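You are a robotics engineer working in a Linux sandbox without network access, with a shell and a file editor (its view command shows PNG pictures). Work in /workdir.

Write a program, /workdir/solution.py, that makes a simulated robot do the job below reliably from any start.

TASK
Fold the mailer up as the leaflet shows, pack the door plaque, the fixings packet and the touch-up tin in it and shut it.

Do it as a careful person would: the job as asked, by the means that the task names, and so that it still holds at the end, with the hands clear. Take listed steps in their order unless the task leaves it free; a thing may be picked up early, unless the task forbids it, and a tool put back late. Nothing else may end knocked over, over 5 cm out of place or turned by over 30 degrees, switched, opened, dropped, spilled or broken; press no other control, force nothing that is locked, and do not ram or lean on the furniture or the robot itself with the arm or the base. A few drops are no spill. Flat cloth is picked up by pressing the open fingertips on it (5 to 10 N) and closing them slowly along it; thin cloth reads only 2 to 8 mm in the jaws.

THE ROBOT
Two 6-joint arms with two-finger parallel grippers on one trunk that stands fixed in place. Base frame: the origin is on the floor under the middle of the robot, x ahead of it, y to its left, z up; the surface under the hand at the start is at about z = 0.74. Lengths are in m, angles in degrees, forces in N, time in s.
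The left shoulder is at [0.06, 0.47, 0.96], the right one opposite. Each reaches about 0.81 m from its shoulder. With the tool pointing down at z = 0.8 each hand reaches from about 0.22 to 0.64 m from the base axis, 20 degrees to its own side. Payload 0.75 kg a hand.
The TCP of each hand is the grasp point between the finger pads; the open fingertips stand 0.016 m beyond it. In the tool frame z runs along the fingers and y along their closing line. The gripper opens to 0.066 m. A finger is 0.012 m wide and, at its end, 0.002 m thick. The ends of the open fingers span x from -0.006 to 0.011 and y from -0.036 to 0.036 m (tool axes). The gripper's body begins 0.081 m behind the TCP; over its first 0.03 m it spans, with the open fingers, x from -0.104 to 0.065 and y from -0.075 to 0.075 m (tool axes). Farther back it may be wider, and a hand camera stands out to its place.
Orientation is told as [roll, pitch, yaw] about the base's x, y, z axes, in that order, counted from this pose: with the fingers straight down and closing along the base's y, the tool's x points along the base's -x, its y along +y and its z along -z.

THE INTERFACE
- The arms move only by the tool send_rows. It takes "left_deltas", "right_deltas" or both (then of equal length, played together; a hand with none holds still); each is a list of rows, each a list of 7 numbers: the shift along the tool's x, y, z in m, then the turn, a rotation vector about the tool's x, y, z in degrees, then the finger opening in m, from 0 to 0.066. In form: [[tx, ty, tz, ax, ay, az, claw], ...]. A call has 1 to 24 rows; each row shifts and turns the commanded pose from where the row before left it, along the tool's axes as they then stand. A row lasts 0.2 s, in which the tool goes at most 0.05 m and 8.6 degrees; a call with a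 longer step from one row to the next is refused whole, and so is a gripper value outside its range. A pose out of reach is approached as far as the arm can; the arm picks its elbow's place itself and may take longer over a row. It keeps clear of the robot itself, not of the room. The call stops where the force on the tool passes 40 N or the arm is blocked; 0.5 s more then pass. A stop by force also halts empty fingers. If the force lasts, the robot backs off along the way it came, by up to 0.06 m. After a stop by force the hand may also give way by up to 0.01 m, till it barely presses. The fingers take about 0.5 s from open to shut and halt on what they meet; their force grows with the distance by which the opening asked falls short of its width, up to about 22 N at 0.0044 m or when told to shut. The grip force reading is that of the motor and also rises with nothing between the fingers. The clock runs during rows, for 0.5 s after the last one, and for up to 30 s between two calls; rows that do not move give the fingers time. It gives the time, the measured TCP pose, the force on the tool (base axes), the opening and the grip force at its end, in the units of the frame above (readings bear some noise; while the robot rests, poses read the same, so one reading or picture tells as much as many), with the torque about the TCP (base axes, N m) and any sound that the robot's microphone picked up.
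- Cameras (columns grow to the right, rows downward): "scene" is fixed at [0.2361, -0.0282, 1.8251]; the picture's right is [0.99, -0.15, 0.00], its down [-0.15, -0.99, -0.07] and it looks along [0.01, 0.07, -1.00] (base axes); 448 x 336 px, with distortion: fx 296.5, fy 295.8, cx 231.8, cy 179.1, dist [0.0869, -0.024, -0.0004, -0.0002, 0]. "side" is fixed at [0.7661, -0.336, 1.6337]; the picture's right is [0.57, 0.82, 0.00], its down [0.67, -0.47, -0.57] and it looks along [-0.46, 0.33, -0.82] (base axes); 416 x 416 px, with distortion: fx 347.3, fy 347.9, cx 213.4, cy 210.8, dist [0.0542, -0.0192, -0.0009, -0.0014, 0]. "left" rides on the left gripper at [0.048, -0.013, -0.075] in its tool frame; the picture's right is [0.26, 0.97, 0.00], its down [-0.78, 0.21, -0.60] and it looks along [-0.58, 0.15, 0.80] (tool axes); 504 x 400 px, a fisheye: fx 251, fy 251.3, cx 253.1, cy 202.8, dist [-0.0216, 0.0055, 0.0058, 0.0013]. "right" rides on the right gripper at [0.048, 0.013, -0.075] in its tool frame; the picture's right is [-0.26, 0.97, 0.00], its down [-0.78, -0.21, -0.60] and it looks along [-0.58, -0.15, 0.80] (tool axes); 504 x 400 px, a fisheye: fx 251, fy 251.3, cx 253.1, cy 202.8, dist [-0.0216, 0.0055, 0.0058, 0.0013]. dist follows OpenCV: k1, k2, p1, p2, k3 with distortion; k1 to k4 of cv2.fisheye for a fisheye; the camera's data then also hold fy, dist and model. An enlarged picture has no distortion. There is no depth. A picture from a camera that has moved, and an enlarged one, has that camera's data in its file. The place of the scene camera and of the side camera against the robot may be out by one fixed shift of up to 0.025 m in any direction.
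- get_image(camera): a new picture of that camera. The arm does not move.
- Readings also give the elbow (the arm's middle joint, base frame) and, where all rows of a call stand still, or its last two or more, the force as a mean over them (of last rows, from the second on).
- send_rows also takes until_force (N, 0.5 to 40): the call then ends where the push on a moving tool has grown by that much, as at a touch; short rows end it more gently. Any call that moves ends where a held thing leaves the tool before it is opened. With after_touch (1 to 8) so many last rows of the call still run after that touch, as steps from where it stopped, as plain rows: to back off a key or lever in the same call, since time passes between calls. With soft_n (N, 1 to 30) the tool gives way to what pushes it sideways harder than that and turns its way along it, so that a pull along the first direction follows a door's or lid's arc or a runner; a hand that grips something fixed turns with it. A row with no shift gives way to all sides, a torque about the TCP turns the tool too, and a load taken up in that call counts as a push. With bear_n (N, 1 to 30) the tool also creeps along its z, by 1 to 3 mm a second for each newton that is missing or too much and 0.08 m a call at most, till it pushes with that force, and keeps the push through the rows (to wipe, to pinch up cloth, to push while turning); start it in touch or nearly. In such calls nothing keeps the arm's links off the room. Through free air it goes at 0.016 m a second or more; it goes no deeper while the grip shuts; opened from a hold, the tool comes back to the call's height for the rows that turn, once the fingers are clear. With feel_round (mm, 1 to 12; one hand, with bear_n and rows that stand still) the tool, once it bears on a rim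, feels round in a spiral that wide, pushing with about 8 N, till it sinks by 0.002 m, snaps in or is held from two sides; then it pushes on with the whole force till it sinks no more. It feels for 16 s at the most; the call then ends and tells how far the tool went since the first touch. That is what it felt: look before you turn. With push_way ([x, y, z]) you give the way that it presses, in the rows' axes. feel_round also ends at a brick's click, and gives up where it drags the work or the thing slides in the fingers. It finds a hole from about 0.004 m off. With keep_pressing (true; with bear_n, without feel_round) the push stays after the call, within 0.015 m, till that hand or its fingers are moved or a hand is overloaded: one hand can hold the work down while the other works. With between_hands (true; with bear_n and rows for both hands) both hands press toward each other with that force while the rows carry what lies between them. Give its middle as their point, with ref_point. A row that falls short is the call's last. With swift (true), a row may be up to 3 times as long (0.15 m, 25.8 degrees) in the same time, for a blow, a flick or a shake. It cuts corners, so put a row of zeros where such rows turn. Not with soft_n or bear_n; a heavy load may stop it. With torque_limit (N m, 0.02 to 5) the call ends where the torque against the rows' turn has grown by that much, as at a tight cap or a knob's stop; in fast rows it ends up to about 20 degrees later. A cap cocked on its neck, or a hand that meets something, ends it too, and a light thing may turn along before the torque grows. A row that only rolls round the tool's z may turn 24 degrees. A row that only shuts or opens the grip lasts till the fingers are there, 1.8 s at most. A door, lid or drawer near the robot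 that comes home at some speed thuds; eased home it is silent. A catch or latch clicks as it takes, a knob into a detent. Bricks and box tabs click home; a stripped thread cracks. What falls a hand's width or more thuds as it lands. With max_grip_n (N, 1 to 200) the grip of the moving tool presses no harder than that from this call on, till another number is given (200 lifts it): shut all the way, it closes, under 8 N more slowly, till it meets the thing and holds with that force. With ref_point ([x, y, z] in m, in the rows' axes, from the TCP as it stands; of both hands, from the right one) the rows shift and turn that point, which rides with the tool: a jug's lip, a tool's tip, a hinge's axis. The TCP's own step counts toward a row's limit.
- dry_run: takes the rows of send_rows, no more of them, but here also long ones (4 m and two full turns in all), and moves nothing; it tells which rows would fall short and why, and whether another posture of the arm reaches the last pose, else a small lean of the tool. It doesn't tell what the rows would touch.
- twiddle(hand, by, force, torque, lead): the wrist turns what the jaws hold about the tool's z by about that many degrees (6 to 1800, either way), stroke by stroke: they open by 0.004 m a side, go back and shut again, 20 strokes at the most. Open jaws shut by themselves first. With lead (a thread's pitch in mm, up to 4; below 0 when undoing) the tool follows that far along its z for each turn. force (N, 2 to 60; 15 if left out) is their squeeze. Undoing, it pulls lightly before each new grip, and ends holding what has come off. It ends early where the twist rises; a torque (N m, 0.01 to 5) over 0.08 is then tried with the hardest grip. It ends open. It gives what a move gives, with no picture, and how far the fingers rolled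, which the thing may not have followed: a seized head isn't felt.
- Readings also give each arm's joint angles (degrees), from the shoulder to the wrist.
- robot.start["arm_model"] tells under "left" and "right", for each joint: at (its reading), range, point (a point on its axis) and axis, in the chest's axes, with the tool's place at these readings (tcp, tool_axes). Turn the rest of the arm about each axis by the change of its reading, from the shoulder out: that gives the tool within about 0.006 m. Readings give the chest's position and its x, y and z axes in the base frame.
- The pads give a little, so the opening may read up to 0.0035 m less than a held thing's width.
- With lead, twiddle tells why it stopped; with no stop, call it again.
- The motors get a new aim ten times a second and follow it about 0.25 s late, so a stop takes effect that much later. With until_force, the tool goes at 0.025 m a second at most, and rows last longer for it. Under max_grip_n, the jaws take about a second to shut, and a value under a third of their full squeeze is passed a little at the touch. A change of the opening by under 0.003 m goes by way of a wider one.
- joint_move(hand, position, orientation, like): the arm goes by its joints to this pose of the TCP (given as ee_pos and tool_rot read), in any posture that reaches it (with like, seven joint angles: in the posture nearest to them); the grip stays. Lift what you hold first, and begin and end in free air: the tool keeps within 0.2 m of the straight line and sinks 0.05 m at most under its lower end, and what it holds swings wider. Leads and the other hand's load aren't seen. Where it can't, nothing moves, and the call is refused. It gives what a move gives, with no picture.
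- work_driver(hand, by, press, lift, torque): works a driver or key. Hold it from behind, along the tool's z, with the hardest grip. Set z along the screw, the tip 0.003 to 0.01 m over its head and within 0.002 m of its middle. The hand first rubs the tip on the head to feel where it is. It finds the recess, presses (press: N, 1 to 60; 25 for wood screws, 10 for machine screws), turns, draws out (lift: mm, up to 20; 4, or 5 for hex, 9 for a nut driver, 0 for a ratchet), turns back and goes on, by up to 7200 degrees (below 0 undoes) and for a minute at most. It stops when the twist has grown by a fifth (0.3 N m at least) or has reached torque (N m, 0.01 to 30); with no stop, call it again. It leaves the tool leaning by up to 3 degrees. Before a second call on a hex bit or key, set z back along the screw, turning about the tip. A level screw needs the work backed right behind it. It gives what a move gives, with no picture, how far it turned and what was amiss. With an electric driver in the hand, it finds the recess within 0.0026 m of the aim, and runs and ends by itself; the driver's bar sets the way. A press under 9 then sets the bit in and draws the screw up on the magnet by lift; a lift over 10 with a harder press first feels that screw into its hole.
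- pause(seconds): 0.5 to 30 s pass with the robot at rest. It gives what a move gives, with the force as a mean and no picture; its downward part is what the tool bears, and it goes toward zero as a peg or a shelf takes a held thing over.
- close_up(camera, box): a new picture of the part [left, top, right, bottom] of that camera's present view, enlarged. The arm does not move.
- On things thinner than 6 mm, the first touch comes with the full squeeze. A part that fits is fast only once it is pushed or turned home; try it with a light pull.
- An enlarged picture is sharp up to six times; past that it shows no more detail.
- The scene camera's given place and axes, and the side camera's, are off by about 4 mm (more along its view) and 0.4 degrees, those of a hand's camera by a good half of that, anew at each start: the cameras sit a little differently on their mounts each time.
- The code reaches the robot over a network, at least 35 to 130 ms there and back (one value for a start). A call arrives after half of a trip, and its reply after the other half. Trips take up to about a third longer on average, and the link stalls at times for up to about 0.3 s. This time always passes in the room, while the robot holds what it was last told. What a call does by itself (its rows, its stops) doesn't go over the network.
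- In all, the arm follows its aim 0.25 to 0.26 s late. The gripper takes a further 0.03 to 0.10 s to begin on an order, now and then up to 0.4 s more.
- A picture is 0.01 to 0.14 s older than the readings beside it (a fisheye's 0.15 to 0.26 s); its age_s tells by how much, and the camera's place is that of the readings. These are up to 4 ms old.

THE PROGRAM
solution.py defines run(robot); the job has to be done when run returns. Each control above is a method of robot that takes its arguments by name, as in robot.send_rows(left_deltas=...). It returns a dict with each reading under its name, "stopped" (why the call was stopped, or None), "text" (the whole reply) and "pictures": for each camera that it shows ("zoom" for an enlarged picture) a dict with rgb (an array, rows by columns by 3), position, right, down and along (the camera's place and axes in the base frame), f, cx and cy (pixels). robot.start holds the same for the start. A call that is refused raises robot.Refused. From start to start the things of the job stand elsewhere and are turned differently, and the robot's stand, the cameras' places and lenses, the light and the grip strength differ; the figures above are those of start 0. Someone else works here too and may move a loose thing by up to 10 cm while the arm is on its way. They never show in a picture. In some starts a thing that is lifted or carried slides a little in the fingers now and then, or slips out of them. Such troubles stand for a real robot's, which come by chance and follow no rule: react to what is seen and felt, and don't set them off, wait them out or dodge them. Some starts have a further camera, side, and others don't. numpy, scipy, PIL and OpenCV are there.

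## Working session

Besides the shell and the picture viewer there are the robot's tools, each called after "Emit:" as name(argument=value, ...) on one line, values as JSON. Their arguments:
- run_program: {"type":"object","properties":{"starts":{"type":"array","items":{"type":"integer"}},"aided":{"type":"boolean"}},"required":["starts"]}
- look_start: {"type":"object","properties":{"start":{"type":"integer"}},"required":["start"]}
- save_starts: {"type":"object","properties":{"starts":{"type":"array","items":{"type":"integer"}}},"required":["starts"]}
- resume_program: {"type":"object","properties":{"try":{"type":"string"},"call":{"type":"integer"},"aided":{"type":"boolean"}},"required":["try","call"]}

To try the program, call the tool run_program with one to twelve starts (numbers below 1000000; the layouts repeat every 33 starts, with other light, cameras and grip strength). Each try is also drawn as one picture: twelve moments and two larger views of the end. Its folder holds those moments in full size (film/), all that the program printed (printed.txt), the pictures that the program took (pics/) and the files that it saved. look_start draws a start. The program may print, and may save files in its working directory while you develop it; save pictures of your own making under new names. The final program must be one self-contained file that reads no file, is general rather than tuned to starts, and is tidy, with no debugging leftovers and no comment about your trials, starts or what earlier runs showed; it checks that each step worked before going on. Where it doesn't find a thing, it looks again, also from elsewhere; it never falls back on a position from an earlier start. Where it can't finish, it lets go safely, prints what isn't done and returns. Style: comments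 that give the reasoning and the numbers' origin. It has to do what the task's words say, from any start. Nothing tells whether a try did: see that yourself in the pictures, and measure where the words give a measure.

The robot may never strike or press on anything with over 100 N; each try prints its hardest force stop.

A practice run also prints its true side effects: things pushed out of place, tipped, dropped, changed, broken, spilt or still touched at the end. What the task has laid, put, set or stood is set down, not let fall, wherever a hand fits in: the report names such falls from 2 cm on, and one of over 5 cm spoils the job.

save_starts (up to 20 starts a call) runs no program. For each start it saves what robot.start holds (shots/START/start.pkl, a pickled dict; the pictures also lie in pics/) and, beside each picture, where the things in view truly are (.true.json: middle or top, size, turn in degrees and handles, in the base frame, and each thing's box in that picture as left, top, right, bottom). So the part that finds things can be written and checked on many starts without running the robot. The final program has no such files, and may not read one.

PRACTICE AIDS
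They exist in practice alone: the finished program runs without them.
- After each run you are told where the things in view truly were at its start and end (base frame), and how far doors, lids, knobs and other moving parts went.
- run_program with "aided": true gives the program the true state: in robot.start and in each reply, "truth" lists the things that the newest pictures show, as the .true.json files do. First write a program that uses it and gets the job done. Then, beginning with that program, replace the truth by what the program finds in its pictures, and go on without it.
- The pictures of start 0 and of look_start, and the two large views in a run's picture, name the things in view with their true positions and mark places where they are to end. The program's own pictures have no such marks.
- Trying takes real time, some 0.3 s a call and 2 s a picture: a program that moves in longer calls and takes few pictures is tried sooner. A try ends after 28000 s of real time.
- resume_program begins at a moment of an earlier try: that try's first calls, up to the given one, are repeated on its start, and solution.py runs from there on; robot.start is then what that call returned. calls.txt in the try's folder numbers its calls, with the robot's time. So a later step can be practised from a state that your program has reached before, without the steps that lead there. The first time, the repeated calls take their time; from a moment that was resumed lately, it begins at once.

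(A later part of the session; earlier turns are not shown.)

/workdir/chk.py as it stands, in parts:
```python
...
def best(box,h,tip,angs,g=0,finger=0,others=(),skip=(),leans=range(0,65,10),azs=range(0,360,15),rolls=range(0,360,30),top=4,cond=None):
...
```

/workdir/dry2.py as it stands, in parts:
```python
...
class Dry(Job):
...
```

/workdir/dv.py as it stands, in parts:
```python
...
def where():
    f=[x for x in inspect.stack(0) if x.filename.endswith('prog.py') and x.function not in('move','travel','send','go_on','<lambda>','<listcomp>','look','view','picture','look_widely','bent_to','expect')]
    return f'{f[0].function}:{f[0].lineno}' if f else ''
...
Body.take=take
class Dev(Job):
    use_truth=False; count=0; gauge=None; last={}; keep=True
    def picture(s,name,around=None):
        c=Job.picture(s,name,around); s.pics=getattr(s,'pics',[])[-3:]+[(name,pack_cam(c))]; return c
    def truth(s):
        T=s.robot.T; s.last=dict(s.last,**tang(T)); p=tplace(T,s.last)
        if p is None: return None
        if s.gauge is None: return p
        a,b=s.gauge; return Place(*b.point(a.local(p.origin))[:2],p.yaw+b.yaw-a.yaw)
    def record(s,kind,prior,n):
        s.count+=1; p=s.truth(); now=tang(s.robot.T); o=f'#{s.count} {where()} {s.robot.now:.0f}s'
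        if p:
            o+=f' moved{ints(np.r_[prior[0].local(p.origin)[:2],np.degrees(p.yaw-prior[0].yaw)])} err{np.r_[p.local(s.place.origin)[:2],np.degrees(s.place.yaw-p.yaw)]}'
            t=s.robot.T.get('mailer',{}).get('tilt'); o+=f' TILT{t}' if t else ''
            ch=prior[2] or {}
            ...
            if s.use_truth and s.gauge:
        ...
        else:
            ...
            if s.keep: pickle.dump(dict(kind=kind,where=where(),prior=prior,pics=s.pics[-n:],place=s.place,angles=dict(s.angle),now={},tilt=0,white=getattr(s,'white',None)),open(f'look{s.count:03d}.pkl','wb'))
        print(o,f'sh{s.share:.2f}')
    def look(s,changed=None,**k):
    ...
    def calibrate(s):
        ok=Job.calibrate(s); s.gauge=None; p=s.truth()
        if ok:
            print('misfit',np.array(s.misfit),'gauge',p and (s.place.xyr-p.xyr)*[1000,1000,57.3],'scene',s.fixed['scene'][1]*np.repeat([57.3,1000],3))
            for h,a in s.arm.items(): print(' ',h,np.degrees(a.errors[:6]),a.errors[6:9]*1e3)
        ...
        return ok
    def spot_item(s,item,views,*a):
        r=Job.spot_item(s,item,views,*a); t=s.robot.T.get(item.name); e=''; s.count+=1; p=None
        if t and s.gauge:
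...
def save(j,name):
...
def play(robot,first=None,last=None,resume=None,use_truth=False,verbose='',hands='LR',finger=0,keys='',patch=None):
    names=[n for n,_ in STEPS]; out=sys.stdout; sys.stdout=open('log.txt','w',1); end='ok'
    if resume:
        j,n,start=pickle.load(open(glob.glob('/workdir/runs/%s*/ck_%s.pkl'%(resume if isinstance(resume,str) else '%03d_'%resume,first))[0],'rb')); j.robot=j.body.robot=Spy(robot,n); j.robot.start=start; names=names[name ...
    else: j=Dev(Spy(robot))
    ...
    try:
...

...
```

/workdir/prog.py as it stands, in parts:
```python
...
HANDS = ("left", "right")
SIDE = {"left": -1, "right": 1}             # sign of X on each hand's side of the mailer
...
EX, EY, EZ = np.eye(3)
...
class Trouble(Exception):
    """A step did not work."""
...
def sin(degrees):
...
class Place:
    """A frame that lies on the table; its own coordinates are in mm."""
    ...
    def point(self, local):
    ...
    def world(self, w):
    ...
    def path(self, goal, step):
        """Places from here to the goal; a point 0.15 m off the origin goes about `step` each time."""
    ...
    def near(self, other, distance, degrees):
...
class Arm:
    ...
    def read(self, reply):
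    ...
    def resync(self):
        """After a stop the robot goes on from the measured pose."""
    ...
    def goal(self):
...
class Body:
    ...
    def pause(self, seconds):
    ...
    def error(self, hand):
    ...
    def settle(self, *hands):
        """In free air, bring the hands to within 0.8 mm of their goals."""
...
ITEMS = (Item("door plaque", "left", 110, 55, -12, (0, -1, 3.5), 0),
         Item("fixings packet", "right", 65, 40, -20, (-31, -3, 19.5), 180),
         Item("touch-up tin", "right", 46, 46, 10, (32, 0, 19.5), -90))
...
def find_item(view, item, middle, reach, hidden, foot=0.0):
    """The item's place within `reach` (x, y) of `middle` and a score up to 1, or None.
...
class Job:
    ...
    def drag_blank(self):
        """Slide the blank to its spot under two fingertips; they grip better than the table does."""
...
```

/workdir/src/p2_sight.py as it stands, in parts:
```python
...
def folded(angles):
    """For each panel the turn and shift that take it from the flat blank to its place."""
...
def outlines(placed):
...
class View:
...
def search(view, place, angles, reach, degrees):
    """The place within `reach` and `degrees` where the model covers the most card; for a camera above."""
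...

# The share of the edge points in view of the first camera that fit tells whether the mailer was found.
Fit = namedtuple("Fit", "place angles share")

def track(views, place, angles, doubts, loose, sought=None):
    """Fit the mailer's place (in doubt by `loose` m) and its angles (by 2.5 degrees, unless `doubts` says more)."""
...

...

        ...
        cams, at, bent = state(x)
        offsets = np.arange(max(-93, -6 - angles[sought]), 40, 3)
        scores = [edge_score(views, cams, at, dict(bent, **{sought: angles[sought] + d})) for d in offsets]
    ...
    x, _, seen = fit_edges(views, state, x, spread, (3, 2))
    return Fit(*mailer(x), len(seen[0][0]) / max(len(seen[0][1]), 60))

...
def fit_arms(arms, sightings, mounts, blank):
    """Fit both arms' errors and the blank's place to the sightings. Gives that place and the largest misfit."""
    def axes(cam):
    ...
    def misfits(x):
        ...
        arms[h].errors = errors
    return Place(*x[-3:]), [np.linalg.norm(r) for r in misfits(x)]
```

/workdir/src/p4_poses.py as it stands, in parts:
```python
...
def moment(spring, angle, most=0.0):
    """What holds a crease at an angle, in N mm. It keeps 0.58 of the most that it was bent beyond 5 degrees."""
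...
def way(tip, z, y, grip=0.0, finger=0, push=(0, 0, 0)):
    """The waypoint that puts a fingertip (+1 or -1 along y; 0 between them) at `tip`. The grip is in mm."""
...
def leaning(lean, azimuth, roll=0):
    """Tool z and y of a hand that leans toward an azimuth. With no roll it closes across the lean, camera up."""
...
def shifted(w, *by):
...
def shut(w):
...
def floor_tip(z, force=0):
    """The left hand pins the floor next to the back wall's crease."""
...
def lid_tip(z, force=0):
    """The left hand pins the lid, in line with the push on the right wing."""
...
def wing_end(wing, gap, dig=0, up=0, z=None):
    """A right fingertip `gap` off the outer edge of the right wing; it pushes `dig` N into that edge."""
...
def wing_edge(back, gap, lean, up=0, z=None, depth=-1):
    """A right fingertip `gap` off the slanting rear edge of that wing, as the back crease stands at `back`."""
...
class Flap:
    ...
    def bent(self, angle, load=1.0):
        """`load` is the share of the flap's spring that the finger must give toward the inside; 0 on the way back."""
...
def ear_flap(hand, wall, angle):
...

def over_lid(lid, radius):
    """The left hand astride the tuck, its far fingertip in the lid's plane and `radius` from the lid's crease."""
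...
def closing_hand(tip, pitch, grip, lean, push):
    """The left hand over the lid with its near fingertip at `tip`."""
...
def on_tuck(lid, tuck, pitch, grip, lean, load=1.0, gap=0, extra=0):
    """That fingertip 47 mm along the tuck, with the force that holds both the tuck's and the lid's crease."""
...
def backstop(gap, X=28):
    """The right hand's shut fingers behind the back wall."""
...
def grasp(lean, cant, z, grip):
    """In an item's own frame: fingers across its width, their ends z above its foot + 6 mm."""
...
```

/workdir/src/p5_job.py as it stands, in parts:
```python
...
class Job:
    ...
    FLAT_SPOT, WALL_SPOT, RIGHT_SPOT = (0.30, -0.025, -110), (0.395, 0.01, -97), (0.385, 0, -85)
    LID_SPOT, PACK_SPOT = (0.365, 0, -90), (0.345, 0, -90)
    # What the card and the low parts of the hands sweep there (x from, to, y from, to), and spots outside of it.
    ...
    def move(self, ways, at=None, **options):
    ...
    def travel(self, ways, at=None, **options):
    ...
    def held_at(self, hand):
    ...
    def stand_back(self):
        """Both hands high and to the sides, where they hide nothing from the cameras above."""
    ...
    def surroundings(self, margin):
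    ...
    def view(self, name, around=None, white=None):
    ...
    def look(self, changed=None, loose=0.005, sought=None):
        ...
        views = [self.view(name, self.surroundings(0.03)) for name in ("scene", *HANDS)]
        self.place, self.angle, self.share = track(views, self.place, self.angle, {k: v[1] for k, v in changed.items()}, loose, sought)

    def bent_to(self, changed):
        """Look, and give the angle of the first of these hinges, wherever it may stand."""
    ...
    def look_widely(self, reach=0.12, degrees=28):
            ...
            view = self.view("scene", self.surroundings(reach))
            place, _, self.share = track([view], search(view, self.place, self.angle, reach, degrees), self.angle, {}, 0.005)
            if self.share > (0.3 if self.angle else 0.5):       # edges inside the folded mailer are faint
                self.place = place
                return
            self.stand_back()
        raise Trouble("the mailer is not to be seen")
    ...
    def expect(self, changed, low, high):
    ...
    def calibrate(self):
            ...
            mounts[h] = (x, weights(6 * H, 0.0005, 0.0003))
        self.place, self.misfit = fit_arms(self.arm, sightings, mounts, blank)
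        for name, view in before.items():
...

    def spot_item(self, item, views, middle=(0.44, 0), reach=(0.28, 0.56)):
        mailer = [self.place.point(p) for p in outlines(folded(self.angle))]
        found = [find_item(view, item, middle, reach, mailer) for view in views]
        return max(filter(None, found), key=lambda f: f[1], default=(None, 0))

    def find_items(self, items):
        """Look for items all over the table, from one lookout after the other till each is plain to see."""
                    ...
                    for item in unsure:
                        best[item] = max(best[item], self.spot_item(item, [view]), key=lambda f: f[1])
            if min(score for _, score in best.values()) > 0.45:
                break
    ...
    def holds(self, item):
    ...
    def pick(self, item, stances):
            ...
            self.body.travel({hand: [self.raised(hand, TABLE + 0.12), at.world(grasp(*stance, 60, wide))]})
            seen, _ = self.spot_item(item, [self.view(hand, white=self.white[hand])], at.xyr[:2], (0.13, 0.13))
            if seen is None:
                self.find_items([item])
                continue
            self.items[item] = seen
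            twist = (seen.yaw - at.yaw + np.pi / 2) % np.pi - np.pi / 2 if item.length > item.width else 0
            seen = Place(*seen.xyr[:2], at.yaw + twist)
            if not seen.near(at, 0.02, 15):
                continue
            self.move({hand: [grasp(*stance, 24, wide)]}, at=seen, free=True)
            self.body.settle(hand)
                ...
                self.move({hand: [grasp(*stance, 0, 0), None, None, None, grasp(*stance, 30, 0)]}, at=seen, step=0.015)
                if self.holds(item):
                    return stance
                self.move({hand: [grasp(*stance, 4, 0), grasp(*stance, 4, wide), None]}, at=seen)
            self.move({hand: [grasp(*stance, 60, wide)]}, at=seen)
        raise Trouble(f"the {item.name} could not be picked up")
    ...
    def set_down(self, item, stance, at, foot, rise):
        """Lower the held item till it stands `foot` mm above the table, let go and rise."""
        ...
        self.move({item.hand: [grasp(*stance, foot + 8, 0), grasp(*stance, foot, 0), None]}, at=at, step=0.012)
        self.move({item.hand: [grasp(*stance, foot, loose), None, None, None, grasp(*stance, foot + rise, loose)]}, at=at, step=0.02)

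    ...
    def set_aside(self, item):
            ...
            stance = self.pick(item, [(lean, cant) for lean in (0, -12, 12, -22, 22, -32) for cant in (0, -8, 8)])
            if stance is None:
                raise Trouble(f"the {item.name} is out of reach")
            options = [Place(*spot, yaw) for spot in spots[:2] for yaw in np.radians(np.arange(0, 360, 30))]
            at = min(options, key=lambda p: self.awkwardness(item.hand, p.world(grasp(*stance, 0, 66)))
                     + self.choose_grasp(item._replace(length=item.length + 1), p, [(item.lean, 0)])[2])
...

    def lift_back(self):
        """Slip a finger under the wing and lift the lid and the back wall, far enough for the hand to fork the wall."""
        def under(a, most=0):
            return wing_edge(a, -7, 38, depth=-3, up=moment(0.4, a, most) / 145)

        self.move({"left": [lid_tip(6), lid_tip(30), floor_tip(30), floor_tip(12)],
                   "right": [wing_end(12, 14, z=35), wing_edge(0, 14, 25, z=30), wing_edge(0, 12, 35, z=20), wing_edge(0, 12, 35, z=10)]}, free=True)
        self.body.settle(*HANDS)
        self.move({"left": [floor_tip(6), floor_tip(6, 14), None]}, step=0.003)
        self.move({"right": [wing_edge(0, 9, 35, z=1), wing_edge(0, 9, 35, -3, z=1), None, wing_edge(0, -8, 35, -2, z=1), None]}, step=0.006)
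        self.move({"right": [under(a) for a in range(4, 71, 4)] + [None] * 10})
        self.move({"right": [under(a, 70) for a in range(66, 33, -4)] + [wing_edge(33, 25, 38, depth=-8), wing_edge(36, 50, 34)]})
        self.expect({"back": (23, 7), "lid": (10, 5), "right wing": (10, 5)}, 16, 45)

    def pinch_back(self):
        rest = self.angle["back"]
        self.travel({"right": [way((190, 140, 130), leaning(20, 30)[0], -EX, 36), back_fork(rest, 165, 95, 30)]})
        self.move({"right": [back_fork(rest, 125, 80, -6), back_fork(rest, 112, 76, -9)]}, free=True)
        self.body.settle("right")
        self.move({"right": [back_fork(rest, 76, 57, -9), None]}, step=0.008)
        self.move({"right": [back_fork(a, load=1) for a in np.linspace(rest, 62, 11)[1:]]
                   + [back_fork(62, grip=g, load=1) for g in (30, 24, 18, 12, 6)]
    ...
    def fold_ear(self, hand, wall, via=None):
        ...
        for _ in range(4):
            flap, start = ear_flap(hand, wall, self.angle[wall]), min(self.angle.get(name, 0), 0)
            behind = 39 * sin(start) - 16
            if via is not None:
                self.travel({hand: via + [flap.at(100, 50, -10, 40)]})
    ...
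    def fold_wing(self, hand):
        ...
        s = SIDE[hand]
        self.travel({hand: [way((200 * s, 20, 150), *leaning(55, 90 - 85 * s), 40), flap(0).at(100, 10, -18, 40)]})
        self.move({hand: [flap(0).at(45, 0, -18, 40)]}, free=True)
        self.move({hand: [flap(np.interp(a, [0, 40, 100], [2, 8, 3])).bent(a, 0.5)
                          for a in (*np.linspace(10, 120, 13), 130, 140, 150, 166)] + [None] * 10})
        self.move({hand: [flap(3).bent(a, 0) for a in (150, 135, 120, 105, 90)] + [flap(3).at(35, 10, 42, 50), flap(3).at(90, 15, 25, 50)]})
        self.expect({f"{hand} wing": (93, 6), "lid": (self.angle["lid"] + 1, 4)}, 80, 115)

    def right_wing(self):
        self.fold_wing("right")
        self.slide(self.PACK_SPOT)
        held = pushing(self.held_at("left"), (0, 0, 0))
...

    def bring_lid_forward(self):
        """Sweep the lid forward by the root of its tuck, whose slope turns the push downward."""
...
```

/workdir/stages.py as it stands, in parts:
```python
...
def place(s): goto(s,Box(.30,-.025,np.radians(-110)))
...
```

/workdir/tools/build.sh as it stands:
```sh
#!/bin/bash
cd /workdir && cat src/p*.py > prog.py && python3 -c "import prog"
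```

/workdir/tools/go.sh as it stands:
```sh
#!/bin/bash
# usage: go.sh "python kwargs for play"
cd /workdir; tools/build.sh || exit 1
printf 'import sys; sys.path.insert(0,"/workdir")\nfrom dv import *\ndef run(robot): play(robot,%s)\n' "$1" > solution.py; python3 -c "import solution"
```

Emit:
resume_program(try="105_start31", call=119, aided=true)

```text
start 31: the program ran to its end; ended at 200 s after 24 calls; force stops 0; side effects: mailer left front ear is still touched; mailer back is still touched; mailer lid is still touched; mailer right dust is still touched; picture: runs/109_start31/film.png
truly, at the start (base frame, m): mailer middle [0.298, -0.017, 0.741], turned -104.0 degrees; door plaque middle [0.433, 0.394, 0.748], turned -149.0 degrees; mailer inside top [0.302, -0.018, 0.743], turned -104.0 degrees; fixings packet middle [0.399, -0.238, 0.748], turned 16.0 degrees; touch-up tin middle [0.497, -0.404, 0.748], turned -79.0 degrees; mailer right lid wing middle [0.439, -0.161, 0.741], turned to 0.0 degrees (shut 90.0, open 0.0); mailer right back ear middle [0.353, -0.148, 0.741], turned to 0.0 degrees (shut 90.0, open 0.0); mailer right inner wall middle [0.251, -0.209, 0.741], turned to 0.0 degrees (shut 90.0, open 0.0); mailer right wall top middle [0.259, -0.175, 0.741], turned to 0.0 degrees (shut 90.0, open 0.0); mailer right outer wall middle [0.268, -0.14, 0.741], turned to -0.0 degrees (shut 90.0, open 0.0); mailer lid middle [0.464, -0.058, 0.741], turned to -0.0 degrees (shut 90.0, open 0.0); mailer left front ear middle [0.242, 0.113, 0.741], turned to -0.0 degrees (shut 90.0, open 0.0); mailer left outer wall middle [0.328, 0.105, 0.741], turned to -0.0 degrees (shut 90.0, open 0.0); mailer left wall top middle [0.336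, 0.14, 0.741], turned to 0.0 degrees (shut 90.0, open 0.0); mailer tuck flap middle [0.543, -0.078, 0.741], turned to -0.0 degrees (shut 90.0, open 0.0); mailer front wall middle [0.214, 0.003, 0.741], turned to -0.0 degrees (shut 90.0, open 0.0)
truly, at the end (base frame, m): mailer middle [0.375, -0.002, 0.742], turned -93.0 degrees; door plaque middle [0.298, 0.355, 0.748], turned 88.0 degrees; mailer inside top [0.379, -0.002, 0.743], turned -93.0 degrees; fixings packet middle [0.384, -0.439, 0.748], turned 59.0 degrees; touch-up tin middle [0.497, -0.404, 0.748], turned -79.0 degrees; mailer left front ear middle [0.325, 0.114, 0.773], turned to -0.3 degrees (shut 90.0, open 0.0); mailer right back ear middle [0.424, -0.118, 0.773], turned to 1.0 degrees (shut 90.0, open 0.0); mailer right lid wing middle [0.426, -0.111, 0.859], turned to 3.2 degrees (shut 90.0, open 0.0); mailer left outer wall middle [0.381, 0.124, 0.742], turned to 0.1 degrees (shut 90.0, open 0.0); mailer left wall top middle [0.383, 0.16, 0.742], turned to 0.7 degrees (shut 90.0, open 0.0); mailer right outer wall middle [0.369, -0.128, 0.742], turned to 0.3 degrees (shut 90.0, open 0.0); mailer left back ear middle [0.435, 0.109, 0.773], turned to 0.2 degrees (shut 90.0, open 0.0); mailer back wall middle [0.43, -0.005, 0.774], turned to 88.9 degrees (shut 90.0, open 0.0); mailer left inner wall middle [0.385, 0.195, 0.742], turned to -0.0 degrees (shut 90.0, open 0.0); mailer lid middle [0.432, -0.005, 0.859], turned to -1.1 degrees (shut 90.0, open 0.0); mailer right wall top middle [0.367, -0.164, 0.742], turned to 0.3 degrees (shut 90.0, open 0.0)
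truly, parts that move: mailer right lid wing turns from 90 (shut) to 0 (open) degrees: 0 at the start, -0.6 to 32.8 on the way, 3.2 at the end; mailer right back ear turns from 90 (shut) to 0 (open) degrees: 0 at the start, 0 to 1.3 on the way, 1 at the end; mailer right inner wall turns from 90 (shut) to 0 (open) degrees: 0 at the start, 0 to 0 on the way, -0 at the end; mailer right wall top turns from 90 (shut) to 0 (open) degrees: 0 at the start, 0 to 0.3 on the way, 0.3 at the end; mailer right outer wall turns from 90 (shut) to 0 (open) degrees: -0 at the start, -0 to 0.8 on the way, 0.3 at the end; mailer lid turns from 90 (shut) to 0 (open) degrees: -0 at the start, -3.1 to 9.4 on the way, -1.1 at the end; mailer left front ear turns from 90 (shut) to 0 (open) degrees: -0 at the start, -45 to 1.1 on the way, -0.3 at the end; mailer left outer wall turns from 90 (shut) to 0 (open) degrees: -0 at the start, -0 to 0.6 on the way, 0.1 at the end
     188s L[-186.2  -66.4   83.2] e[3,1,2] g40.3 F[0,3,4] back=89.2 Lfe=-19.5  [381,2]-97.0
     189s L[-157.3  -82.3   48. ] e[3,0,2] g40.3 F[0,4,4] Lfe=-19.5 back=89.2  [381,2]-97.0
     190s L[-132.1  -71.8   19.4] e[-2,7,3] g39.7 F[-15,-8,12] Lfe=1.1 back=89.1  [375,-2]-93.0
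    settle:376 191s L[-124.   -86.5   14.2] e[5,-7,-2] g40.0 F[1,3,3] Lfe=-13.3 back=88.9  [374,-3]-92.0
    settle:376 192s L[-129.1  -78.8   18.6] e[1,0,2] g40.0 F[4,5,-9] Lfe=-13.6 back=88.9  [374,-3]-92.0
    settle:376 193s L[-129.6  -79.    14.7] e[0,0,-2] g40.0 F[-4,-9,7] Lfe=-13.6 back=88.9  [374,-3]-92.0
want [-122.9  -66.4   17. ]
     194s L[-116.6  -73.    14.3] e[6,-6,-2] g51.3 F[-5,-8,6] Lfe=-13.6 back=88.9  [374,-3]-92.0
want [-124.7  -58.9   18. ]
     195s L[-123.2  -60.7   15.5] e[1,-2,-2] g51.3 F[-3,-10,6] Lfe=-13.6 back=88.9  [374,-3]-92.0
want [-124.7  -51.2   20. ]
     196s L[-124.2  -51.9   17.4] e[1,0,-2] g51.3 F[-4,-10,6] Lfe=-13.6 back=88.9  [374,-3]-92.0
want [-123.1  -43.8   22. ]
     197s L[-122.3  -43.8   20.1] e[1,0,-2] g51.3 F[-3,-10,6] Lfe=-13.6 back=88.9  [374,-3]-92.0
want [-119.9  -36.8   23.9]
     198s L[-118.1  -38.    22.2] e[2,-1,-2] g51.4 F[-5,-11,6] Lfe=-10.9 back=88.9  [375,-2]-92.0
want [-113.5  -29.3   26.4]
     198s L[-106.1  -34.6   24.2] e[7,-5,-2] g51.4 F[-5,-11,6] Lfe=-6.1 back=88.9  [375,-2]-92.0
want [-103.3  -22.8   29.2]
     199s L[-94.5 -29.8  26.3] e[8,-6,-3] g51.4 F[-6,-12,5] Lfe=-0.5 back=88.9  [375,-2]-93.0
want [-91.4 -20.3  31.9]
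     200s L[-83.2 -29.3  29.1] e[8,-8,-3] g51.4 F[-7,-9,6] Lfe=-0.3 back=88.9  [375,-2]-93.0
```

```bash
cd /workdir; ls runs/109_start31/pics | head -40; python3 - <<'E'
import cv2,glob,numpy as np
fs=sorted(glob.glob('/workdir/runs/109_start31/pics/*left.png'))
print(len(fs))
ims=[cv2.imread(f) for f in fs[:9]]
for im,f in zip(ims,fs): cv2.putText(im,f[-12:],(3,14),0,.5,(0,255,255))
while len(ims)%3: ims.append(0*ims[0])
cv2.imwrite('/workdir/view/a.png',np.vstack([np.hstack(ims[i:i+3]) for i in range(0,len(ims),3)]))
E
```

```text
144_right.json
144_right.png
148_left.json
148_left.png
153_left.json
153_left.png
155_left.json
155_left.png
157_left.json
157_left.png
159_left.json
159_left.png
161_left.json
161_left.png
163_left.json
163_left.png
166_left.json
166_left.png
168_left.json
168_left.png
170_left.json
170_left.png
10
```

View /workdir/view/a.png

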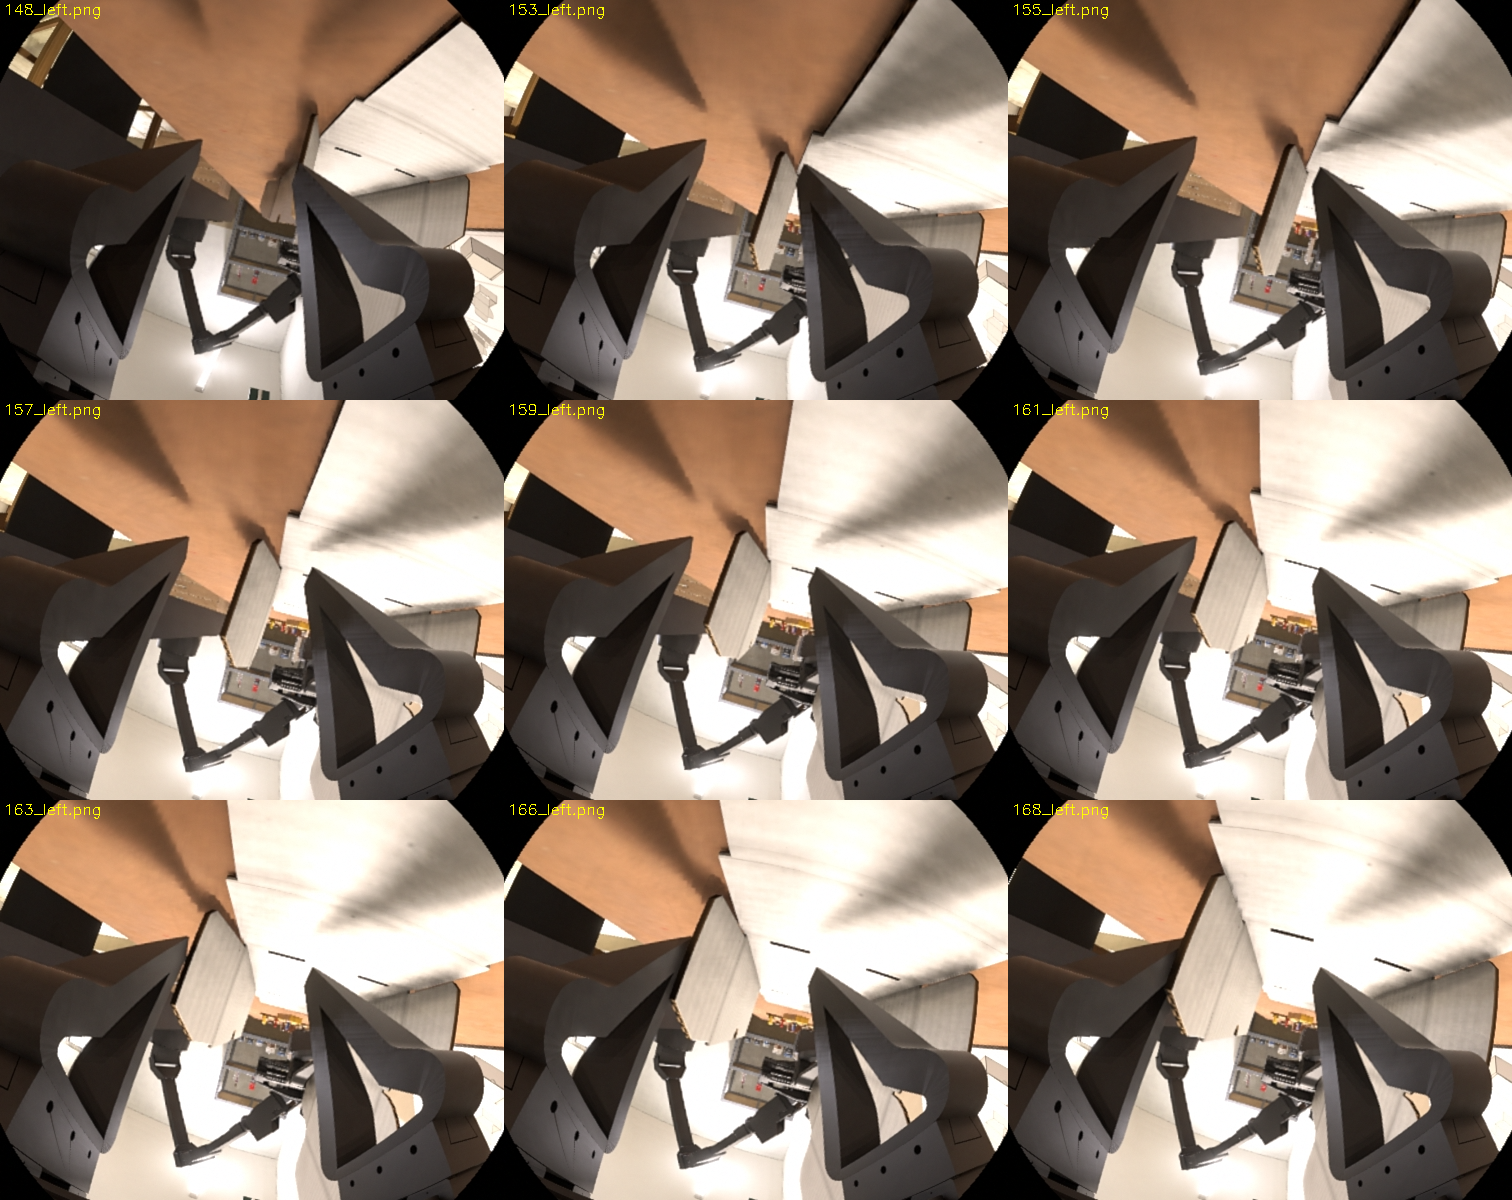

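```bash
cd /workdir; python3 - <<'E'
p='src/p2_sight.py'; s=open(p).read()
s=s.replace('''# The share of the edge points in view of the first camera that fit tells whether the mailer was found.
Fit = namedtuple("Fit", "place angles share")''','''# The share of the first camera's edge points that fit tells whether the mailer was found; the score, of all
# cameras and less what chance gives, tells which of several fits is the best.
Fit = namedtuple("Fit", "place angles share score")''')
s=s.replace("offsets = np.arange(max(-93, -6 - angles[sought]), 40, 3)","offsets = np.arange(-24 - angles[sought], 40, 3)")
s=s.replace('''    return Fit(*mailer(x), len(seen[0][0]) / max(len(seen[0][1]), 60))''','''    return Fit(*mailer(x), len(seen[0][0]) / max(len(seen[0][1]), 60), sum(len(good) - 0.3 * len(in_view) for good, in_view in seen))''')
open(p,'w').write(s)

p='src/p4_poses.py'; s=open(p).read()
s=s.replace('''def over_lid(lid, radius):''','''def watching(hand):
    """Beside the folded mailer, where the hand's camera sees the lid edge on against the table."""
    return way((210 * SIDE[hand], 0, 140), *leaning(58, 90 - 95 * SIDE[hand]), 66)


def over_lid(lid, radius):''')
open(p,'w').write(s)

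p='src/p5_job.py'; s=open(p).read()
def rep(a,b):
    global s
    assert s.count(a)==1,(s.count(a),a)
    s=s.replace(a,b)
rep("(0.345, 0, -90)","(0.372, 0, -90)")
rep('''        self.place, self.angle, self.share = track(views, self.place, self.angle, {k: v[1] for k, v in changed.items()}, loose, sought)''',
'''        self.place, self.angle, *_ = track(views, self.place, self.angle, {k: v[1] for k, v in changed.items()}, loose, sought)''')
rep('''            place, _, self.share = track([view], search(view, self.place, self.angle, reach, degrees), self.angle, {}, 0.005)
            if self.share > (0.3 if self.angle else 0.5):       # edges inside the folded mailer are faint
                self.place = place
                return
''','''            fit = track([view], search(view, self.place, self.angle, reach, degrees), self.angle, {}, 0.005)
            if fit.share > (0.2 if self.angle else 0.5):        # edges inside the folded mailer are faint
                self.place = fit.place
                return
''')
rep("self.place, self.misfit = fit_arms(self.arm, sightings, mounts, blank)","self.place = fit_arms(self.arm, sightings, mounts, blank)")
rep('''            if not seen.near(at, 0.02, 15):
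                continue
''','''            if not seen.near(at, 0.02, 15) or score < 0.42:
                continue
''')
rep("seen, _ = self.spot_item(item, [self.view(hand, white=self.white[hand])], at.xyr[:2], (0.13, 0.13))","seen, score = self.spot_item(item, self.view(hand, white=self.white[hand]), at.xyr[:2], (0.13, 0.13))")
rep('''    def spot_item(self, item, views, middle=(0.44, 0), reach=(0.28, 0.56)):
        mailer = [self.place.point(p) for p in outlines(folded(self.angle))]
        found = [find_item(view, item, middle, reach, mailer) for view in views]
        return max(filter(None, found), key=lambda f: f[1], default=(None, 0))
''','''    def spot_item(self, item, view, middle=(0.44, 0), reach=(0.28, 0.56), foot=0.0):
        mailer = [self.place.point(p) for p in outlines(folded(self.angle))]
        return find_item(view, item, middle, reach, mailer, foot) or (None, 0)
''')
rep("self.spot_item(item, [view])","self.spot_item(item, view)")
rep("if min(score for _, score in best.values()) > 0.45:","if min(score for _, score in best.values()) > 0.5:")
rep('''                if self.holds(item):
                    return stance
''','''                if self.holds(item):
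                    self.carrying = (item, stance, seen)
                    return stance
''')
rep('''            if stance is None:
                raise Trouble(f"the {item.name} is out of reach")
            options''','''            if stance is None:
                self.find_items([item])
                continue
            options''')
rep('''            self.find_items([item])
        raise Trouble(f"the {item.name} keeps slipping out of the fingers")

    def clear_table''','''            self.find_items([item])
        raise Trouble(f"the {item.name} could not be set aside")

    def clear_table''')
rep('''        self.move({item.hand: [grasp(*stance, foot, loose), None''','''        self.carrying = None
        self.move({item.hand: [grasp(*stance, foot, loose), None''')
# lift_back
a=s.index("    def lift_back"); b=s.index("    def pinch_back")
s=s[:a]+'''    def lift_back(self):
        """Slip a finger under the wing and lift the lid and the back wall, far enough for the hand to fork the wall."""
        def under(a, most=0):
            return wing_edge(a, -deep, 38, depth=-3, up=moment(0.4, a, most) / 145)

        self.move({"left": [lid_tip(6), lid_tip(30), floor_tip(30), floor_tip(12)],
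                   "right": [wing_end(12, 14, z=35), wing_edge(0, 14, 25, z=30), wing_edge(0, 12, 35, z=20)]}, free=True)
        self.body.settle("left")
        self.move({"left": [floor_tip(6), floor_tip(6, 14), None]}, step=0.003)
        for deep in (9, 11, 13, 15):        # the finger is steep, so the edge holds on it only while it presses
            self.move({"right": [wing_edge(0, 14, 35, z=20), wing_edge(0, 12, 35, z=10)]}, free=True)
            self.body.settle("right")
            self.move({"right": [wing_edge(0, 9, 35, z=1), wing_edge(0, 9, 35, -3, z=1), None, wing_edge(0, -deep, 35, -2, z=1), None]}, step=0.006)
            self.move({"right": [under(a) for a in range(4, 71, 4)] + [None] * 10})
            self.move({"right": [under(a, 70) for a in range(66, 33, -4)] + [wing_edge(33, 25, 38, depth=-8), wing_edge(36, 50, 34)]})
            if self.bent_to({"back": (23, 7), "lid": (2, 5), "right wing": (10, 5)}) > 16:
                return
            self.move({"right": [wing_edge(18, 35, 35)]})
        raise Trouble("the back wall does not come off the table")

'''+s[b:]
rep('''            flap, start = ear_flap(hand, wall, self.angle[wall]), min(self.angle.get(name, 0), 0)
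            behind = 39 * sin(start) - 16
''','''            # The front ears met the floor when their wall was bent over, and stand up to 20 degrees outward.
            flap, start = ear_flap(hand, wall, self.angle[wall]), -18 if wall == "front" else 0
            behind = 49 * sin(start) - 18
''')
rep('''        self.travel({hand: [way((200 * s, 20, 150), *leaning(55, 90 - 85 * s), 40), flap(0).at(100, 10, -18, 40)]})
        self.move({hand: [flap(0).at(45, 0, -18, 40)]}, free=True)
        self.move({hand: [flap(np.interp(a, [0, 40, 100], [2, 8, 3])).bent(a, 0.5)
                          for a in (*np.linspace(10, 120, 13), 130, 140, 150, 166)] + [None] * 10})
        self.move({hand: [flap(3).bent(a, 0) for a in (150, 135, 120, 105, 90)] + [flap(3).at(35, 10, 42, 50), flap(3).at(90, 15, 25, 50)]})
        self.expect({f"{hand} wing": (93, 6), "lid": (self.angle["lid"] + 1, 4)}, 80, 115)
''','''        self.travel({hand: [way((200 * s, 20, 150), *leaning(55, 90 - 85 * s), 40), flap(0).at(100, 10, -18, 40)]})
        for _ in range(4):
            self.move({hand: [flap(0).at(85, 5, -18, 40), flap(0).at(45, 0, -18, 40)]}, free=True)
            self.move({hand: [flap(np.interp(a, [0, 40, 100], [2, 8, 3])).bent(a, 0.5)
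                              for a in (*np.linspace(10, 120, 13), 130, 140, 150, 166)] + [None] * 10})
            self.move({hand: [flap(3).bent(a, 0) for a in (150, 135, 120, 105, 90)] + [flap(3).at(35, 10, 42, 50), flap(3).at(90, 15, 25, 50)]})
            if self.bent_to({f"{hand} wing": (93, 6), "lid": (self.angle["lid"] + 1, 4)}) > 84:
                return
        raise Trouble(f"the {hand} wing does not stay folded in")
''')
a=s.index("    def bring_lid_forward")
s=s[:a]+'''    def look_at_lid(self, *guesses):
        """Fit the mailer from each guess of (lid, tuck) and keep the best: white on white, a wrong one may fit in part."""
        self.travel({h: [watching(h)] for h in HANDS})
        views = [self.view(name, self.surroundings(0.07), self.white.get(name)) for name in ("scene", *HANDS)]
        fits = []
        for lid, tuck in guesses:
            angles = dict(self.angle, lid=lid, tuck=tuck)
            fits.append(track(views, search(views[0], self.place, angles, 0.05, 8), angles, {"lid": 8, "tuck": 5}, 0.006))
        self.place, self.angle, *_ = max(fits, key=lambda fit: fit.score)

    def bring_lid_forward(self):
        """Sweep the lid forward by the root of its tuck, whose slope turns the push downward."""
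        lid = self.angle["lid"]
        first = over_lid(lid - 2, 115)
        self.travel({"left": [shifted(first, -120, 0, 75), shifted(first, -35, 0, 70)]})
        self.move({"left": [first]}, free=True)
        self.move({"left": [over_lid(a, 111) for a in np.linspace(lid + 2, 60, 18)] + [None] * 8})
        self.move({"left": [over_lid(a, radius) for a, radius in ((46, 114), (34, 122), (24, 135), (24, 175))]
                   + [shifted(over_lid(24, 165), -170, 0, 0)]})
        self.look_at_lid((24, 49), (5, 49), (-15, 47))

    def tuck_in(self):
        """Curl the tuck under one fingertip till it slips in behind the front wall, then press the lid down."""
        lid, tuck = self.angle["lid"], self.angle["tuck"]

        def pressed(least, *pose, **options):       # a lid that rests farther forward is never pushed back
            return on_tuck(max(least, lid + 6), *pose, **options)

        above = on_tuck(lid, tuck, 4, 20, 44, 0, gap=20)
        self.travel({"left": [shifted(above, -130, 0, 45), above], "right": [backstop(30, 130), backstop(30, 70)]})
        self.move({"left": [on_tuck(lid, tuck, 4, 20, 44, 0, gap=5)], "right": [backstop(22)]}, free=True)
        self.body.settle(*HANDS)
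        # From about 45 degrees on the push turns backward, so the other hand then backs the mailer.
        self.move({"left": [on_tuck(lid + 2, tuck + 4, 4, 20, 44, 0.5), pressed(30, tuck + 9, 4, 30, 41),
                            pressed(36, max(61, tuck + 11), 8, 50, 36), pressed(45, max(68, tuck + 14), 14, 66, 32), None],
                   "right": [None, backstop(12), backstop(3), backstop(0)]})
        extra = np.zeros(3)
        for pair in (((49, 76, 18), (52, 84, 22)), ((55, 91, 25), (58, 97, 28)), ((62, 99, 30), (65, 99, 31)), ((68, 99, 32), (71, 98, 33))):
            self.move({"left": [pressed(*a, 66, 30, 0.8, extra=extra) for a in pair] + [None]})
            extra = extra - 400 * self.body.error("left") @ self.place.R       # 0.4 N for each mm that the hand is off
        force = self.held_at("left").push

        def hand(tip, pitch, push):
            return closing_hand((24, *tip), pitch, 66, 30, push)

        # The hand pitches back, so that its far finger takes the lid over as the near one leaves the tuck.
        self.move({"left": [hand((-51, 69), 26, force), hand((-51, 70), 20, 0.7 * force - 3 * EZ), hand((-53, 73), 13, (0, 1, -7)), None]})
        self.move({"left": [hand((-56, 76), 5, -9 * EZ), hand((-60, 79), -3, -11 * EZ), hand((-64, 82), -12, -14 * EZ), None, None],
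                   "right": [backstop(2), backstop(10)]})
        self.body.pause(3)
        self.move({"left": [hand((-64, z), -12, (0, 0, 0)) for z in (84, 100, 200)] + [shifted(hand((-64, 200), -12, (0, 0, 0)), -150, 0, 0)],
                   "right": [backstop(22, 60), backstop(30, 140)]})
        self.look_at_lid((96, 82), (55, 56), (32, 52))

    def shut_lid(self):
        self.look_at_lid((self.angle["lid"], self.angle["tuck"]))
        for _ in range(6):
            if self.angle["lid"] < 13:
                self.bring_lid_forward()
            else:
                self.tuck_in()
            if self.angle["lid"] > 88:
                return
        raise Trouble("the lid does not stay shut")

    def give_up(self):
        """Put back what is carried, and take both hands out of the mailer the way their fingers point."""
        for arm in self.arm.values():
            arm.resync()
        if self.carrying and self.holds(self.carrying[0]):
            item, stance, at = self.carrying
            self.body.travel({item.hand: [at.world(grasp(*stance, 90, 0))]}, straight=True)
            self.set_down(item, stance, at, 0, 70)
        for h, arm in self.arm.items():
            w = arm.goal._replace(grip=arm.opening + 0.012)
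            self.body.move({h: [w, None, None, w._replace(p=w.p - 0.06 * w.R[:, 2] + 0.02 * EZ)]})
        self.stand_back()


STEPS = (("finding the blank", "survey"),
         ("making room", "clear_table drag_blank"),
         ("raising the front and back walls", "pry_wing lift_back pinch_back carry_forward crease_front raise_front"),
         ("folding the ears and side walls", "left_side hand_over right_side"),
         ("folding the lid's flaps", "crease_tuck right_wing left_wing"),
         ("packing", "pack_items"),
         ("shutting the lid", "shut_lid stand_back"))


def run(robot):
    job = Job(robot)
    for i, (_, steps) in enumerate(STEPS):
        try:
            for step in steps.split():
                getattr(job, step)()
        except (Trouble, robot.Refused) as why:
            print(f"Stopped because {why}. Not done: {'; '.join(what for what, _ in STEPS[i:])}.")
            try:
                job.give_up()
            except (Trouble, robot.Refused) as why:
                print(f"The hands could not be drawn clear: {why}.")
            return
    print("The mailer is folded, packed and shut.")
'''
open(p,'w').write(s)

p='src/p2_sight.py'; s=open(p).read()
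rep("Gives that place and the largest misfit.","Gives that place.")
rep("    return Place(*x[-3:]), [np.linalg.norm(r) for r in misfits(x)]","    return Place(*x[-3:])")
open(p,'w').write(s)

p='dv.py'; s=open(p).read()
rep("print(o,f'sh{s.share:.2f}')","print(o,' '.join(FITS)); FITS.clear()")
rep("class Dev(Job):","""FITS=[]
_track=prog.track
def track_(*a,**k):
    f=_track(*a,**k); FITS.append(f'sh{f.share:.2f}/{f.score:.0f}'+(f'@{f.angles["lid"]:.0f},{f.angles.get("tuck",0):.0f}' if 'lid' in a[3] else '')); return f
prog.track=track_
class Dev(Job):
    def look_at_lid(s,*g):
        s.robot.T.clear(); prior=(s.place,dict(s.angle),dict(lid=0,tuck=0),g); Job.look_at_lid(s,*g); s.record('lid',prior,3)
    def bring_lid_forward(s): Job.bring_lid_forward(s); save(s,'bring_lid_forward')""")
rep("'misfit',np.array(s.misfit),","")
rep("names=[n for n,_ in STEPS]","names=' '.join(n for _,n in STEPS).split()")
rep("names=names[names.index(first)+1:]","names=names[names.index(first.replace('bring_lid_forward','pack_items'))+1:]")
rep("'look_widely',","'look_widely','look_at_lid','settle','pause',")
rep("def spot_item(s,item,views,*a):\n        r=Job.spot_item(s,item,views,*a)","def spot_item(s,item,views,*a,**k):\n        r=Job.spot_item(s,item,views,*a,**k)")
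open(p,'w').write(s)
E
tools/build.sh; cat dry2.py; cat /tmp/e2.py
```

```text
"""dry run of the program's steps: clearances along every move"""
import sys,pickle,inspect,os; sys.path.insert(0,'/workdir'); os.environ['OPENBLAS_NUM_THREADS']='1'
import chk, prog
from prog import *
from scipy.spatial import cKDTree
np.set_printoptions(precision=0,suppress=True,linewidth=200)
OLD={'front':'front','back':'back','lid':'lid','tuck':'tuck'}
for h,n in(('left','L'),('right','R')):
    for a,b in(('outer','outer'),('top','top'),('inner','inner'),('back ear','earB'),('front ear','earF'),('wing','wing')): OLD[f'{h} {a}']=b+n
class OB:
    def __init__(s,p): s.o,s.R=p.origin,p.R
class Dry(Job):
    thr=4; card=False
    def __init__(s,start=chk.START):
        Job.__init__(s,type('R',(),dict(start=start))()); B=s.body; s.low=[]; s.rows=0; s.calls=0; s.looks=0; s.snaps=[]
        B.pause=lambda t:None; B.settle=lambda *h:None; B.send=s.send
    def send(s,plan,free=False):
        worst={}; n=len(next(iter(plan.values()))); s.rows+=n; s.calls+=1+(n-1)//24; s.body.clicks+=1; ang={OLD[k]:v for k,v in s.angle.items()}
        for i in range(n):
            P={}; M={}
            for h in plan:
                a=s.arm[h]; a.sense=np.clip(a.sense+(plan[h][i][0]-a.goal_q)/np.radians(.3),-1,1); a.goal_q,a.grip,a.push=plan[h][i]; a.q=a.goal_q; a.opening=a.grip
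            for h,a in s.arm.items():
                g=a.goal; W=chk.handpts(h,g.p,g.R,g.grip); P[h]=W*1000
                if h in plan:
                    m,_=chk.margins(OB(s.place),h,g[:3],[ang] if s.card else [],skip=('floor',)); d=np.degrees(a.goal_q); m.pop('ftable')
                    m.update(shoulder=(66-d[1])*2,elbow=d[2]-35,wrist=min(abs(d[4])-8,120-d[4])*2,roll=172-abs(d[5]),leaf=(0.6-(W[:,0]-.3*(W[:,2]-TABLE))[W[:,1]>-.25].max(initial=0))*1000)
                    J=a.nominal(a.goal_q)[2]; Fr=np.linalg.solve(J@J.T+1e-4*np.eye(6),J@(-a.sense*[.5,3.4,3.7,.3,.3,.05]))[3:]-a.push; m['force']=42-np.linalg.norm(Fr)
                    M.update({h[0].upper()+k:v for k,v in m.items()}); s.low.append(W[W[:,2]<TABLE+.022][::5])
            M['hands']=cKDTree(P['left']).query(P['right'])[0].min()-8
            for k,v in M.items():
                if v<worst.get(k,(s.thr,))[0]: worst[k]=(v,i)
        O=s.place.point(np.vstack(outlines(folded(s.angle)))); s.low.append(O[O[:,2]<TABLE+.02])
        f=[x for x in inspect.stack() if x.filename.endswith('prog.py') and x.function not in('move','travel','<lambda>')]
        if worst: print(f'{f[0].function}:{f[0].lineno} n={n}' if f else '',' '.join(f'{k}={v:.0f}@{i}' for k,(v,i) in sorted(worst.items(),key=lambda kv:kv[1])[:7]))
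    def look(s,changed=None,**k): s.looks+=1; s.angle=dict(s.angle,**{k:a for k,(a,_) in (changed or {}).items()})
    def look_widely(s,*a): s.looks+=1
    def holds(s,i): return True
    def view(s,*a,**k): pass
    def spot_item(s,i,*a): return s.items[i],1
    def snap(s):
        s.snaps.append(({h:s.place.local(chk.handpts(h,*a.goal[:3])) for h,a in s.arm.items()},{OLD[k]:v for k,v in s.angle.items()}))
import sys; sys.path.insert(0,'/workdir')
from dry2 import *
for y0 in (-.115,.14):
  j=Dry(); j.stand_back(); print('cal',y0)
  for X, Y, z, lean, azimuth, yaw in ((150, 40, 170, 0, 0, 0), (150, 110, 120, 15, 0, -35), (190, 60, 90, 35, 0, -85),(130, -10, 130, 25, -40, -60), (120, 150, 110, 20, 60, 10), (130, 60, 80, 15, 0, 30)):
    j.move({h: [way((s * X, Y, z), leaning(lean, azimuth)[0] * [s, 1, 1], (-cos(yaw), s * sin(yaw), 0), 66)] for h, s in SIDE.items()}, at=Place(0.30, 0.2*y0, -np.pi / 2))
j=Dry(); j.thr=-99; j.stand_back(); j.place=Place(.33,.05,-1.4); j.drag_blank()
for n in 'pry_wing lift_back pinch_back carry_forward crease_front raise_front left_side hand_over right_side crease_tuck right_wing'.split():
    j.thr=4 if n in('left_side',) else -99; getattr(j,n)()
j.card=True; j.thr=10; j.white={'left':0,'right':0}; j.body.error=lambda h:np.zeros(3)
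j.items=dict(zip(ITEMS,[Place(.298,.356,.4),Place(.5,-.358,2.6),Place(.384,-.418,0)])); j.angle['lid']=-17
j.pack_items()
```

```bash
cd /workdir; cat >> dry2.py <<'E'
    def look_at_lid(s,*g):
        s.travel({h:[watching(h)] for h in HANDS}); s.angle.update(lid=g[0][0],tuck=g[0][1])
        if len(g)==3 and g[0][0]==24: s.place=Place(*(s.place.xyr-[.025,0,0])); s.card=False
E
sed -i 's/def spot_item(s,i,\*a)/def spot_item(s,i,*a,**k)/' dry2.py
cat > /tmp/e4.py <<'E'
import sys; sys.path.insert(0,'/workdir')
from dry2 import *
j=Dry(); j.thr=-99; j.stand_back(); j.place=Place(.33,.05,-1.4); j.drag_blank(); j.body.error=lambda h:np.zeros(3); j.white={'left':0,'right':0}
j.WALL_SPOT=(0.38,0.005,-97)
j.items=dict(zip(ITEMS,[Place(.298,.356,.4),Place(.5,-.358,2.6),Place(.384,-.418,0)]))
for n in 'pry_wing lift_back pinch_back carry_forward crease_front raise_front left_side hand_over right_side crease_tuck right_wing left_wing pack_items shut_lid stand_back'.split():
    j.thr=3; j.card=n in('left_wing','pack_items','shut_lid'); print('--',n); getattr(j,n)()
E
python3 /tmp/e4.py
```

```text
-- pry_wing
pry_wing:1437 n=11 Lforce=-7@8
pry_wing:1441 n=9 Lforce=-3@7
-- lift_back
lift_back:1456 n=24 Lforce=-3@16
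-- pinch_back
-- carry_forward
-- crease_front
-- raise_front
raise_front:1510 n=9 Lstand=-4@8
-- left_side
-- hand_over
-- right_side
-- crease_tuck
-- right_wing
-- left_wing
fold_wing:1640 n=27 Llid=0@14 LwingL=0@14
fold_wing:1642 n=10 Llid=0@0 LwingL=0@0
-- pack_items
set_down:1337 n=8 Llid=0@6
set_down:1339 n=8 Llid=0@0 Lfront=1@0
-- shut_lid
bring_lid_forward:1682 n=26 Ltuck=0@1
-- stand_back
```

```bash
cd /workdir; tools/go.sh "use_truth=False,verbose='lift_back fold_ear fold_wing bring_lid tuck_in click_side left_wing',keys='back front lid tuck Rw Lw Lfe Rfe Lbe Rbe'"
```

```text
(no output)
```

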